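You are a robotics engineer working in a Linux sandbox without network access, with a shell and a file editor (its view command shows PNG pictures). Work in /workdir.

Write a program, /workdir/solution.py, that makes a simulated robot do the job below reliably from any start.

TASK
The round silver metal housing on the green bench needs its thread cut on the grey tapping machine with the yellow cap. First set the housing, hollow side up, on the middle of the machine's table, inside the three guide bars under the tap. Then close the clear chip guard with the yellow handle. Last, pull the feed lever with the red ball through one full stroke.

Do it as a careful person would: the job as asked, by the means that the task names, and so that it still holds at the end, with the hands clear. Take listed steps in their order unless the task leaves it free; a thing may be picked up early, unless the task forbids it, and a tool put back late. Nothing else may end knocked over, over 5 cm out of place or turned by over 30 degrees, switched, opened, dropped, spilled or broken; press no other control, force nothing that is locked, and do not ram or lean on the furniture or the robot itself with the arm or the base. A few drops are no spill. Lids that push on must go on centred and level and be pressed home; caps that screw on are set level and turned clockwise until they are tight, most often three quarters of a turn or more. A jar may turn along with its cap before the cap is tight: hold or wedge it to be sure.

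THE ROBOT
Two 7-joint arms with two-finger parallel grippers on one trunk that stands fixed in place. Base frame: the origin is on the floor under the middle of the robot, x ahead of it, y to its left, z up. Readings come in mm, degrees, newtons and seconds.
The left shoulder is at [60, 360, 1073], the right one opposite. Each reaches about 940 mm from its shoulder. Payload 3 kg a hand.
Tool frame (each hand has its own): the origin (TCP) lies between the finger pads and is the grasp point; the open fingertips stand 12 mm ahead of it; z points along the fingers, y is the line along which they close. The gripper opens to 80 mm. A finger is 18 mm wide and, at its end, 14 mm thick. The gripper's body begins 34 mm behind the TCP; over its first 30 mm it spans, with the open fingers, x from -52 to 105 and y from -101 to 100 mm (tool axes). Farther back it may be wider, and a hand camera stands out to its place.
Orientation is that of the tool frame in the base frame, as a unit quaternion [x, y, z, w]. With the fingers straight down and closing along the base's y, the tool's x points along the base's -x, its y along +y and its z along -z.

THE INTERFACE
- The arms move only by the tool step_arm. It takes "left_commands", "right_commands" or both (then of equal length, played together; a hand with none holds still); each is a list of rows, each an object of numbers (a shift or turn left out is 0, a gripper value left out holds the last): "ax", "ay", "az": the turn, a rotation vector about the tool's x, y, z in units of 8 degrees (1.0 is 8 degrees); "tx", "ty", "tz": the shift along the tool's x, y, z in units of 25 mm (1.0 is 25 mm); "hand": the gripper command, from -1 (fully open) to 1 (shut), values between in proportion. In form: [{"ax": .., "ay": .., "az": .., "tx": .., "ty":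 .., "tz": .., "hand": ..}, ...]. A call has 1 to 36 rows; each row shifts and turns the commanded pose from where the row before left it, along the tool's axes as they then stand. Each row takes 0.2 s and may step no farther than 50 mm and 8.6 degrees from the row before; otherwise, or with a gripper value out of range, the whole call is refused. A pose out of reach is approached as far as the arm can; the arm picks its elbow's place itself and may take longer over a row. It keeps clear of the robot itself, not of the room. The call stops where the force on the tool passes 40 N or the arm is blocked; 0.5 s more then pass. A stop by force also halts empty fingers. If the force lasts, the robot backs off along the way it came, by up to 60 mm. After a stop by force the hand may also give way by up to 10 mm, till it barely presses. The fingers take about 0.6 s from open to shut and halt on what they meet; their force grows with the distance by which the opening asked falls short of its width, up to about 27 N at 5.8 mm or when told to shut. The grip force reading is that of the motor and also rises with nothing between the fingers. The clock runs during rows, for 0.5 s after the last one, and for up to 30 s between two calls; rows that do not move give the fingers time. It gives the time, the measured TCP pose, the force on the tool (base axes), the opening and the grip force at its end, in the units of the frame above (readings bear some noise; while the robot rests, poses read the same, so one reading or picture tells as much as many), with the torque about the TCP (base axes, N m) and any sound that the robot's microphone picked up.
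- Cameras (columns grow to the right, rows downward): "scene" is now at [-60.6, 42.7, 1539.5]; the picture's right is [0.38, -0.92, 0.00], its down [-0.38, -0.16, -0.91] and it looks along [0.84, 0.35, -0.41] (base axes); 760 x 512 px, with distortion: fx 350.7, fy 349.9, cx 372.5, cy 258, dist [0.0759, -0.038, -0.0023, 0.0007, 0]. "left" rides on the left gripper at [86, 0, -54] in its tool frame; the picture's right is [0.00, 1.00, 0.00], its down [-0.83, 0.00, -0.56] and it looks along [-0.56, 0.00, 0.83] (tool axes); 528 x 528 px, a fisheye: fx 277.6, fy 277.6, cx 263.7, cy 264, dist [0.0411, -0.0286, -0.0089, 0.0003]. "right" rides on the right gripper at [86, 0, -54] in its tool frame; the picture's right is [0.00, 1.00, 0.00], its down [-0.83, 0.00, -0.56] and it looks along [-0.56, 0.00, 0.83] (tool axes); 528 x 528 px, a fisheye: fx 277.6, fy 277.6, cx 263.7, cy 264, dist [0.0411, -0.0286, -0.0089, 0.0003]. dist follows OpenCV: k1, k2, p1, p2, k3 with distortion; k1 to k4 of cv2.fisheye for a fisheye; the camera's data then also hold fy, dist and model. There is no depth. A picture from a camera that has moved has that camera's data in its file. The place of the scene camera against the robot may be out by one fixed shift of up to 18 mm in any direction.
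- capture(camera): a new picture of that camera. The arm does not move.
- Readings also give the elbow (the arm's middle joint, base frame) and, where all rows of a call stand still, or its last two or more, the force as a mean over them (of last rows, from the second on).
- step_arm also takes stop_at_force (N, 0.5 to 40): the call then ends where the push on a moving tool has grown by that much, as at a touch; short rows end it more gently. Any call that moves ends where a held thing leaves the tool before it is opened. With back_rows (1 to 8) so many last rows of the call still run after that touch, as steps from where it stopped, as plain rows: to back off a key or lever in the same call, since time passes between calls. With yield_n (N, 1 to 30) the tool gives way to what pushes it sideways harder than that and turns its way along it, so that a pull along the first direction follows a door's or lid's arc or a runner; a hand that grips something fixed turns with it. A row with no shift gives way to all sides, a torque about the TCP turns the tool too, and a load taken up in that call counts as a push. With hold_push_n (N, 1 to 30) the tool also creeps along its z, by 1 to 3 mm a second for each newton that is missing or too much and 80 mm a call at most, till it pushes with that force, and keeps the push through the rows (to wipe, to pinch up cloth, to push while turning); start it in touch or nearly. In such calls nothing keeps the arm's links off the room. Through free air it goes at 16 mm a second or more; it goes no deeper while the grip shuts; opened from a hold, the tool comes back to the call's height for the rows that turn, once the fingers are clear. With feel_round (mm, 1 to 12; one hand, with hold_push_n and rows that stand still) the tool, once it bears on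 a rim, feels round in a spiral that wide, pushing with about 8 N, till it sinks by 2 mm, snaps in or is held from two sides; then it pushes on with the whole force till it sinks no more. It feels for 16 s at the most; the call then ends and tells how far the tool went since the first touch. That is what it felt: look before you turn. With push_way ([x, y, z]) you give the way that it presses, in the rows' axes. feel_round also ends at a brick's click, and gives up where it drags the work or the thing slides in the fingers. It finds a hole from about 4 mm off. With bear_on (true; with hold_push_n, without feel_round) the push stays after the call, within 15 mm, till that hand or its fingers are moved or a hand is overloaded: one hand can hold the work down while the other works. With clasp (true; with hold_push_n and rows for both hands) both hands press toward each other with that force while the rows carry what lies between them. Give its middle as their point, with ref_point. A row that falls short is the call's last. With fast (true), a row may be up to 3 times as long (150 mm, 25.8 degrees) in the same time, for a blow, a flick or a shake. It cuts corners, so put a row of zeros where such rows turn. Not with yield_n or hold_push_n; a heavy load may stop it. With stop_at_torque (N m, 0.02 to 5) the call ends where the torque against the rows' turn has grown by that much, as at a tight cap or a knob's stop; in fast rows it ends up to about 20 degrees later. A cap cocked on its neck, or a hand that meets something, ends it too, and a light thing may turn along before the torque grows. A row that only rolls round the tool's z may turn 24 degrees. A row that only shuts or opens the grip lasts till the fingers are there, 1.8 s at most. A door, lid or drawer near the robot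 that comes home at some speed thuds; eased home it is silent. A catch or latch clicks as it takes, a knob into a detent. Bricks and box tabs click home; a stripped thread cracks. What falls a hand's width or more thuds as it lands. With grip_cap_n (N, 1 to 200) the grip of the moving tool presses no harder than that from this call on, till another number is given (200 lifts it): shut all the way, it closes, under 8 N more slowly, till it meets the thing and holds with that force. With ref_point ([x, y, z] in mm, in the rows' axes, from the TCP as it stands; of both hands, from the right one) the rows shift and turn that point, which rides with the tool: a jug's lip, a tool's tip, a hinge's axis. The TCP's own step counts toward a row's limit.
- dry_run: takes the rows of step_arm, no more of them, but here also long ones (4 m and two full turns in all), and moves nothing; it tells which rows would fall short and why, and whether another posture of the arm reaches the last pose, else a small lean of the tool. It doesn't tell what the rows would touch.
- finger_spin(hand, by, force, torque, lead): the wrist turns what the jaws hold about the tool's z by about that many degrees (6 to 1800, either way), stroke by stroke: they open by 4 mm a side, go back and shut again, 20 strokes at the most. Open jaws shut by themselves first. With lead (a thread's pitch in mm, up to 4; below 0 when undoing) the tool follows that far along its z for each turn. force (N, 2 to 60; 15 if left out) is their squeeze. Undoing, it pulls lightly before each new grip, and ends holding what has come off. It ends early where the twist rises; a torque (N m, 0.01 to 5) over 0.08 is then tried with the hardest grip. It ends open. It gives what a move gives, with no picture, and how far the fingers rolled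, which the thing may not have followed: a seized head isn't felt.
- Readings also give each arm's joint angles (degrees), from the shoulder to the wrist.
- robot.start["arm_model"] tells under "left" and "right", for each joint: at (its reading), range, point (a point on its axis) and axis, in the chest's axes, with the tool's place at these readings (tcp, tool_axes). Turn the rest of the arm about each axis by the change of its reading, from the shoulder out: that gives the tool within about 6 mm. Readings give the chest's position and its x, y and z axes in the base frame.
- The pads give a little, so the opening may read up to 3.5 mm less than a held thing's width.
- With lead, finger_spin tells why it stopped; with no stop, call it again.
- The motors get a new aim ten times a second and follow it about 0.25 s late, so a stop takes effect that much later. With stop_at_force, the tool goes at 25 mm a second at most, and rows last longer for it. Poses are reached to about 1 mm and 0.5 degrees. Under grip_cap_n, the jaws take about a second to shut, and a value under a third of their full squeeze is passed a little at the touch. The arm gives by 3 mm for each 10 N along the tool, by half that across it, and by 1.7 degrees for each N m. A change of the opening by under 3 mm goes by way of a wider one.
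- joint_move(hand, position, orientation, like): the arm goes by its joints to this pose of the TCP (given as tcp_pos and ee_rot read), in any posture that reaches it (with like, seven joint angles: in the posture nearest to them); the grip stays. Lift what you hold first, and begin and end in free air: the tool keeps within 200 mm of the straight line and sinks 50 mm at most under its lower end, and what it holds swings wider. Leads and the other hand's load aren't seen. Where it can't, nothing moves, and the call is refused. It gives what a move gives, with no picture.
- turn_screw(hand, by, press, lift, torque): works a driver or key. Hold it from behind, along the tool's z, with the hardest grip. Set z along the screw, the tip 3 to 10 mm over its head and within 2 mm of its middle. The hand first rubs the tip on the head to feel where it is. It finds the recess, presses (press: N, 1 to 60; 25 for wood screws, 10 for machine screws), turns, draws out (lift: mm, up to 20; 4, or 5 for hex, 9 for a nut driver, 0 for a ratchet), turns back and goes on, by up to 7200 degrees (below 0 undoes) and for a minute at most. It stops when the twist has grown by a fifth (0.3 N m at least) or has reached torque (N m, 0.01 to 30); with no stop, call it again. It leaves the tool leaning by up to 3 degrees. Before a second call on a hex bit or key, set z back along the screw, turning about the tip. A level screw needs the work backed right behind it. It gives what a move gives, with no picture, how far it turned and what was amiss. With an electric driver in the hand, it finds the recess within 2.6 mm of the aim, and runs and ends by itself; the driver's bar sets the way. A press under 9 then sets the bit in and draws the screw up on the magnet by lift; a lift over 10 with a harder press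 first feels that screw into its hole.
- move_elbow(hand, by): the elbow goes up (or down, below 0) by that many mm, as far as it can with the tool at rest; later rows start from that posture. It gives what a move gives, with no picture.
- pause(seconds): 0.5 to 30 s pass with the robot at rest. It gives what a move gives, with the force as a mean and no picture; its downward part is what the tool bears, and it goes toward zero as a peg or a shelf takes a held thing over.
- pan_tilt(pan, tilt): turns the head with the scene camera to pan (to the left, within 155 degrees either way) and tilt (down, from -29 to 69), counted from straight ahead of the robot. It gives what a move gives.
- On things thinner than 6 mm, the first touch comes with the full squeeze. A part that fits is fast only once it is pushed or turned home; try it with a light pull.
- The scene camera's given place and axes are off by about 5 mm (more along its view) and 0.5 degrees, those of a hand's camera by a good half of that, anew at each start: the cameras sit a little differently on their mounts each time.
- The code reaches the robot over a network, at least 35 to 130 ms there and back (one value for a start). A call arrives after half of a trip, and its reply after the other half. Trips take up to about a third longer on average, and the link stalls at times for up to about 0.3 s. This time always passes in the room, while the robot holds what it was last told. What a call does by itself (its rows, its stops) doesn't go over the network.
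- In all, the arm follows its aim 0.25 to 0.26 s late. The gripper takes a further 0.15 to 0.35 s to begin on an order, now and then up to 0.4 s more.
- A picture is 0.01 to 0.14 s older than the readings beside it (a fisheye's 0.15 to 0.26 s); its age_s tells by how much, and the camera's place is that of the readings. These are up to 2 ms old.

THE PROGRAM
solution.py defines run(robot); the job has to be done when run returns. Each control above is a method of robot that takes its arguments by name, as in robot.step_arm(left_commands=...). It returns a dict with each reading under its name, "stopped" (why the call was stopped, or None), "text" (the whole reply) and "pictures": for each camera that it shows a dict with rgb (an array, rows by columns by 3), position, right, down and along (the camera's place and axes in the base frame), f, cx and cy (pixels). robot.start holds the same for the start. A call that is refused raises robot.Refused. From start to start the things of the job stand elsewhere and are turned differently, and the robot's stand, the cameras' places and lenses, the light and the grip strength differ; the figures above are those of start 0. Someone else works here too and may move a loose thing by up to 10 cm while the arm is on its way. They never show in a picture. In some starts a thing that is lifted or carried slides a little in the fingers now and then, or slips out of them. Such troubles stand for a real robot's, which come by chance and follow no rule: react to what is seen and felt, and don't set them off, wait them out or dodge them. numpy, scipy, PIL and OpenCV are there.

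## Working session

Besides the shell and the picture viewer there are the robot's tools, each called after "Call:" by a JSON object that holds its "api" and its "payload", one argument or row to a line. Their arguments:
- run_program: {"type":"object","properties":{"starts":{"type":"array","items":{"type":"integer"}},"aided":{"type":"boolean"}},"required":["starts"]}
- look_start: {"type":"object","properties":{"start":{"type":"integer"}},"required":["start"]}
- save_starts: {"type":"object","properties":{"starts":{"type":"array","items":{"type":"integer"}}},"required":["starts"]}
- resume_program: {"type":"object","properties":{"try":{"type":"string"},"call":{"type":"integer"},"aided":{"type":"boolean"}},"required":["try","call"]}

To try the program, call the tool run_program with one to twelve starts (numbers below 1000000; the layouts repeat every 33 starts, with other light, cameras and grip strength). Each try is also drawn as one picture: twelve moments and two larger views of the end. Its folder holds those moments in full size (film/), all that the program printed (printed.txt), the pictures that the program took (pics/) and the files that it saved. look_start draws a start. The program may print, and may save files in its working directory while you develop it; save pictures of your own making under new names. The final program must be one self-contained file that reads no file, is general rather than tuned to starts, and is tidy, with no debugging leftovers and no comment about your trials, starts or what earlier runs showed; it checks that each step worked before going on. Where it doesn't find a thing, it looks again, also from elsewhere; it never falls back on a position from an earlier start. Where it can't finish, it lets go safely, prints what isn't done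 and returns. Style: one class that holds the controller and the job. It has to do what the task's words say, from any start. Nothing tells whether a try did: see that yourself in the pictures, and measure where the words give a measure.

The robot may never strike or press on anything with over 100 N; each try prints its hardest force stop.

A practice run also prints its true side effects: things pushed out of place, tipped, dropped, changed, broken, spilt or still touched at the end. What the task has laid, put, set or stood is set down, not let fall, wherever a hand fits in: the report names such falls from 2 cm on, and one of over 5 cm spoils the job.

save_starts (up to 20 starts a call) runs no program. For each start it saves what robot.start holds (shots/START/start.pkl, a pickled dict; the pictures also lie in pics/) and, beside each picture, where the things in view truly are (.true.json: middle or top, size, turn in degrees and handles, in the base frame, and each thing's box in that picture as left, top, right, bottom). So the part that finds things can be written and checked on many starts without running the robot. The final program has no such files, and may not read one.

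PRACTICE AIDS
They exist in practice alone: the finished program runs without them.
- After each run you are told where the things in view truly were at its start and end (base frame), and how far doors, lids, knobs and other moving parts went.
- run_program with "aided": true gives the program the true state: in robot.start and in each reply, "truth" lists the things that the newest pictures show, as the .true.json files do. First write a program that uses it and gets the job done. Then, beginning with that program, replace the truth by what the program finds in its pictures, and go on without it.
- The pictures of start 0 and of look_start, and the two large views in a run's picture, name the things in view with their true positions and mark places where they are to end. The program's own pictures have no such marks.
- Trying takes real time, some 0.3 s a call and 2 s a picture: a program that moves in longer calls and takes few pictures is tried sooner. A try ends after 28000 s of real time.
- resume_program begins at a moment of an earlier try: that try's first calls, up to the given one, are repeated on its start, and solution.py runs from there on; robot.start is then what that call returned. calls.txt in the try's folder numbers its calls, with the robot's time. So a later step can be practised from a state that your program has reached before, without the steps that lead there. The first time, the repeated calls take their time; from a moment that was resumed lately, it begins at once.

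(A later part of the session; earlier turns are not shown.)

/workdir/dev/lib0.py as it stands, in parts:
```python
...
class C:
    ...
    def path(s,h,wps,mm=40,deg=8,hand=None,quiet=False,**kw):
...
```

View /workdir/dev/v.png

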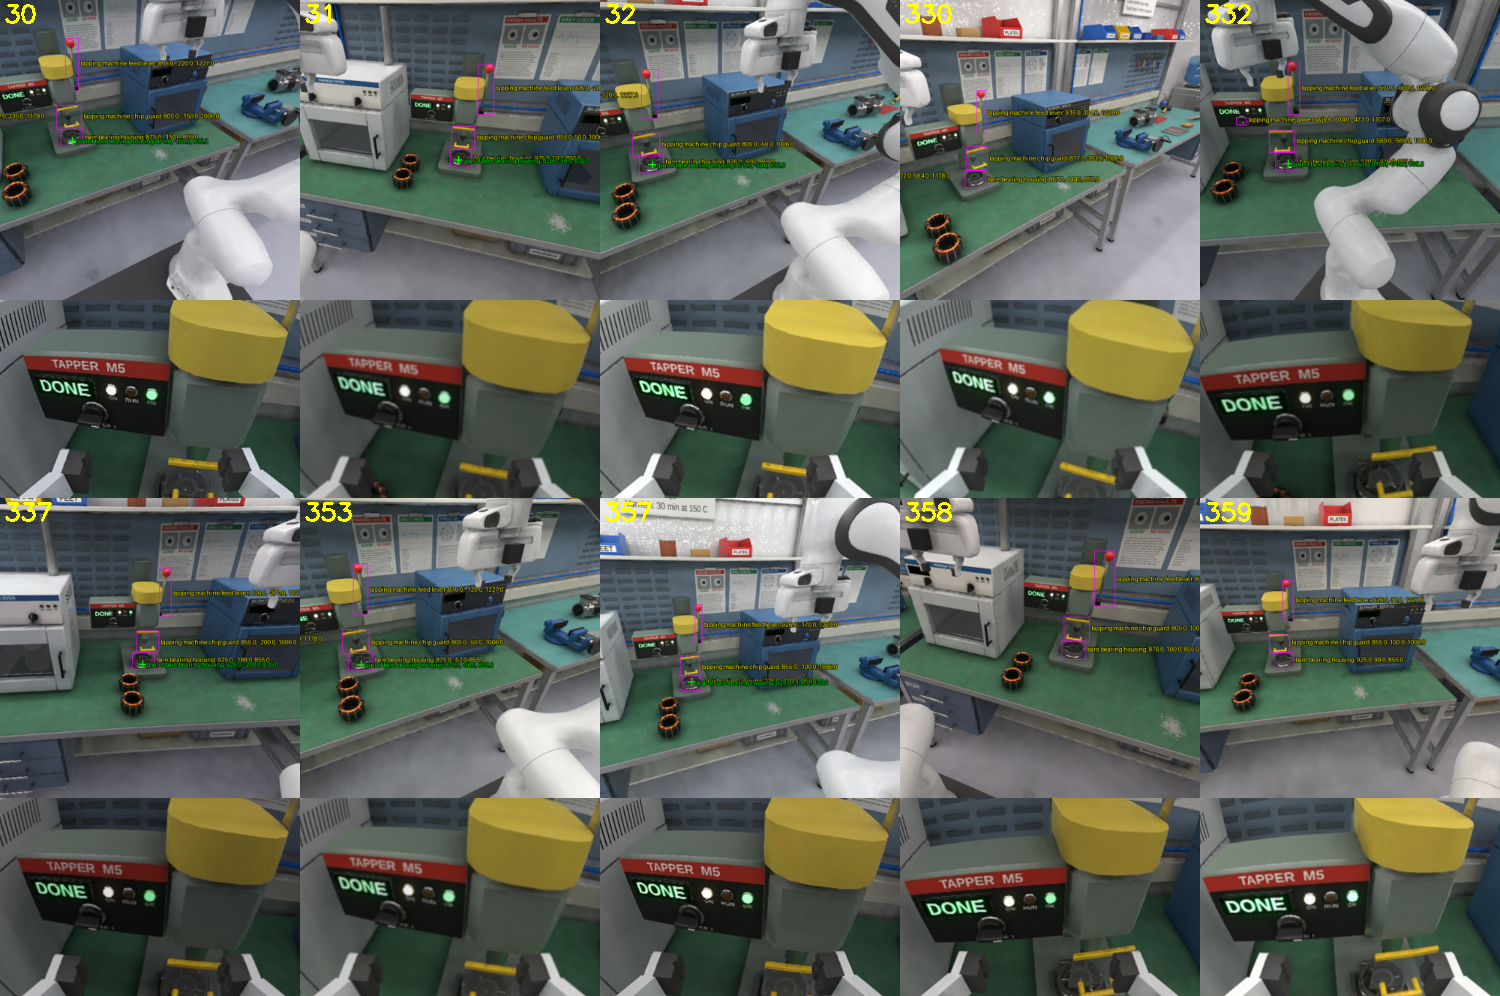

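```bash
cd /workdir && python3 - <<'EOF'
import cv2,glob,numpy as np,os
rows=[]
for s in (353,359):
    fs=sorted(glob.glob(f'runs/030_start{s}/pics/*.png'))[5:19];ims=[]
    for f in fs:
        im=cv2.resize(cv2.imread(f)[120:470,89:439],(200,200));cv2.putText(im,f'{s} '+os.path.basename(f)[:3],(2,14),0,.45,(0,255,255),1);ims.append(im)
    rows+=[np.hstack(ims[:7]),np.hstack(ims[7:14])]
cv2.imwrite('dev/v.png',np.vstack(rows))
EOF
```

```text
(no output)
```

View /workdir/dev/v.png

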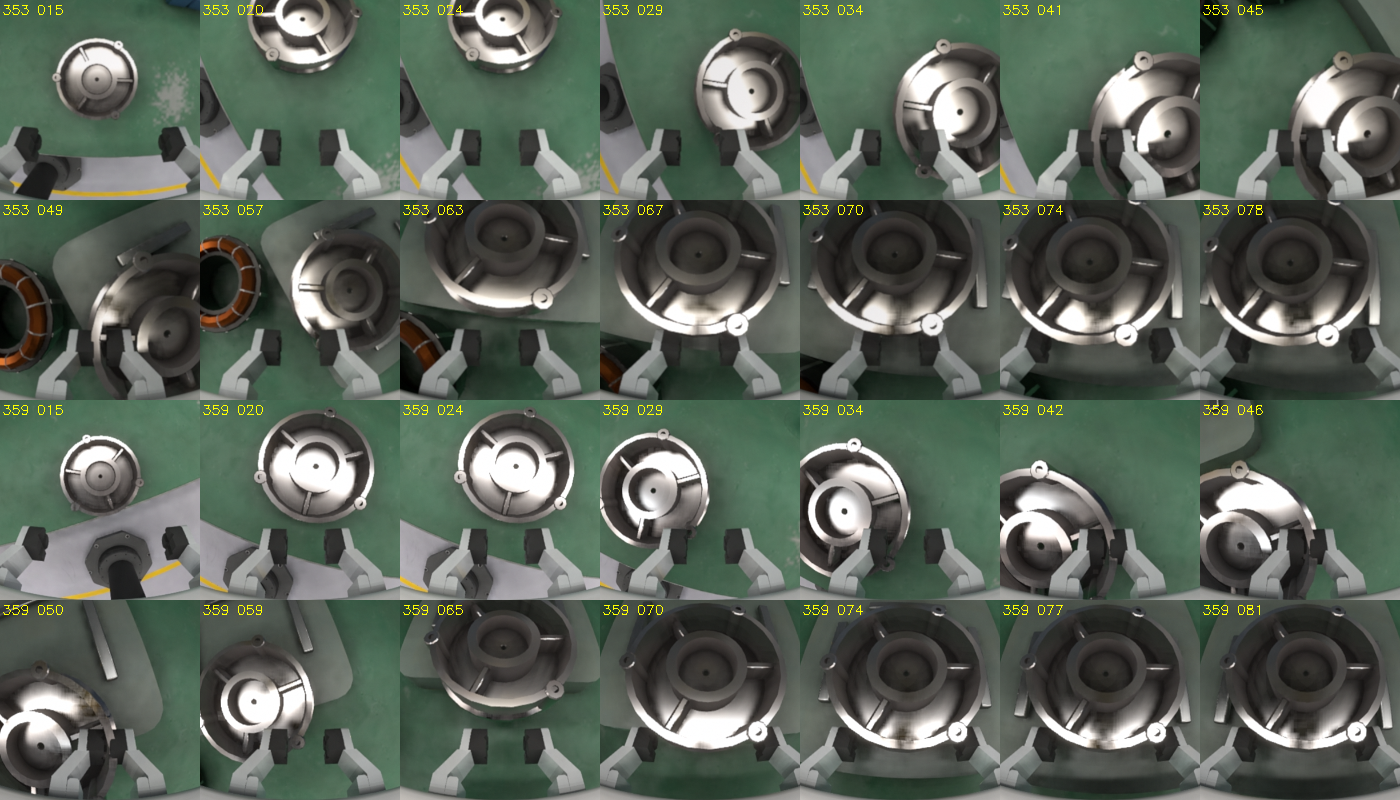

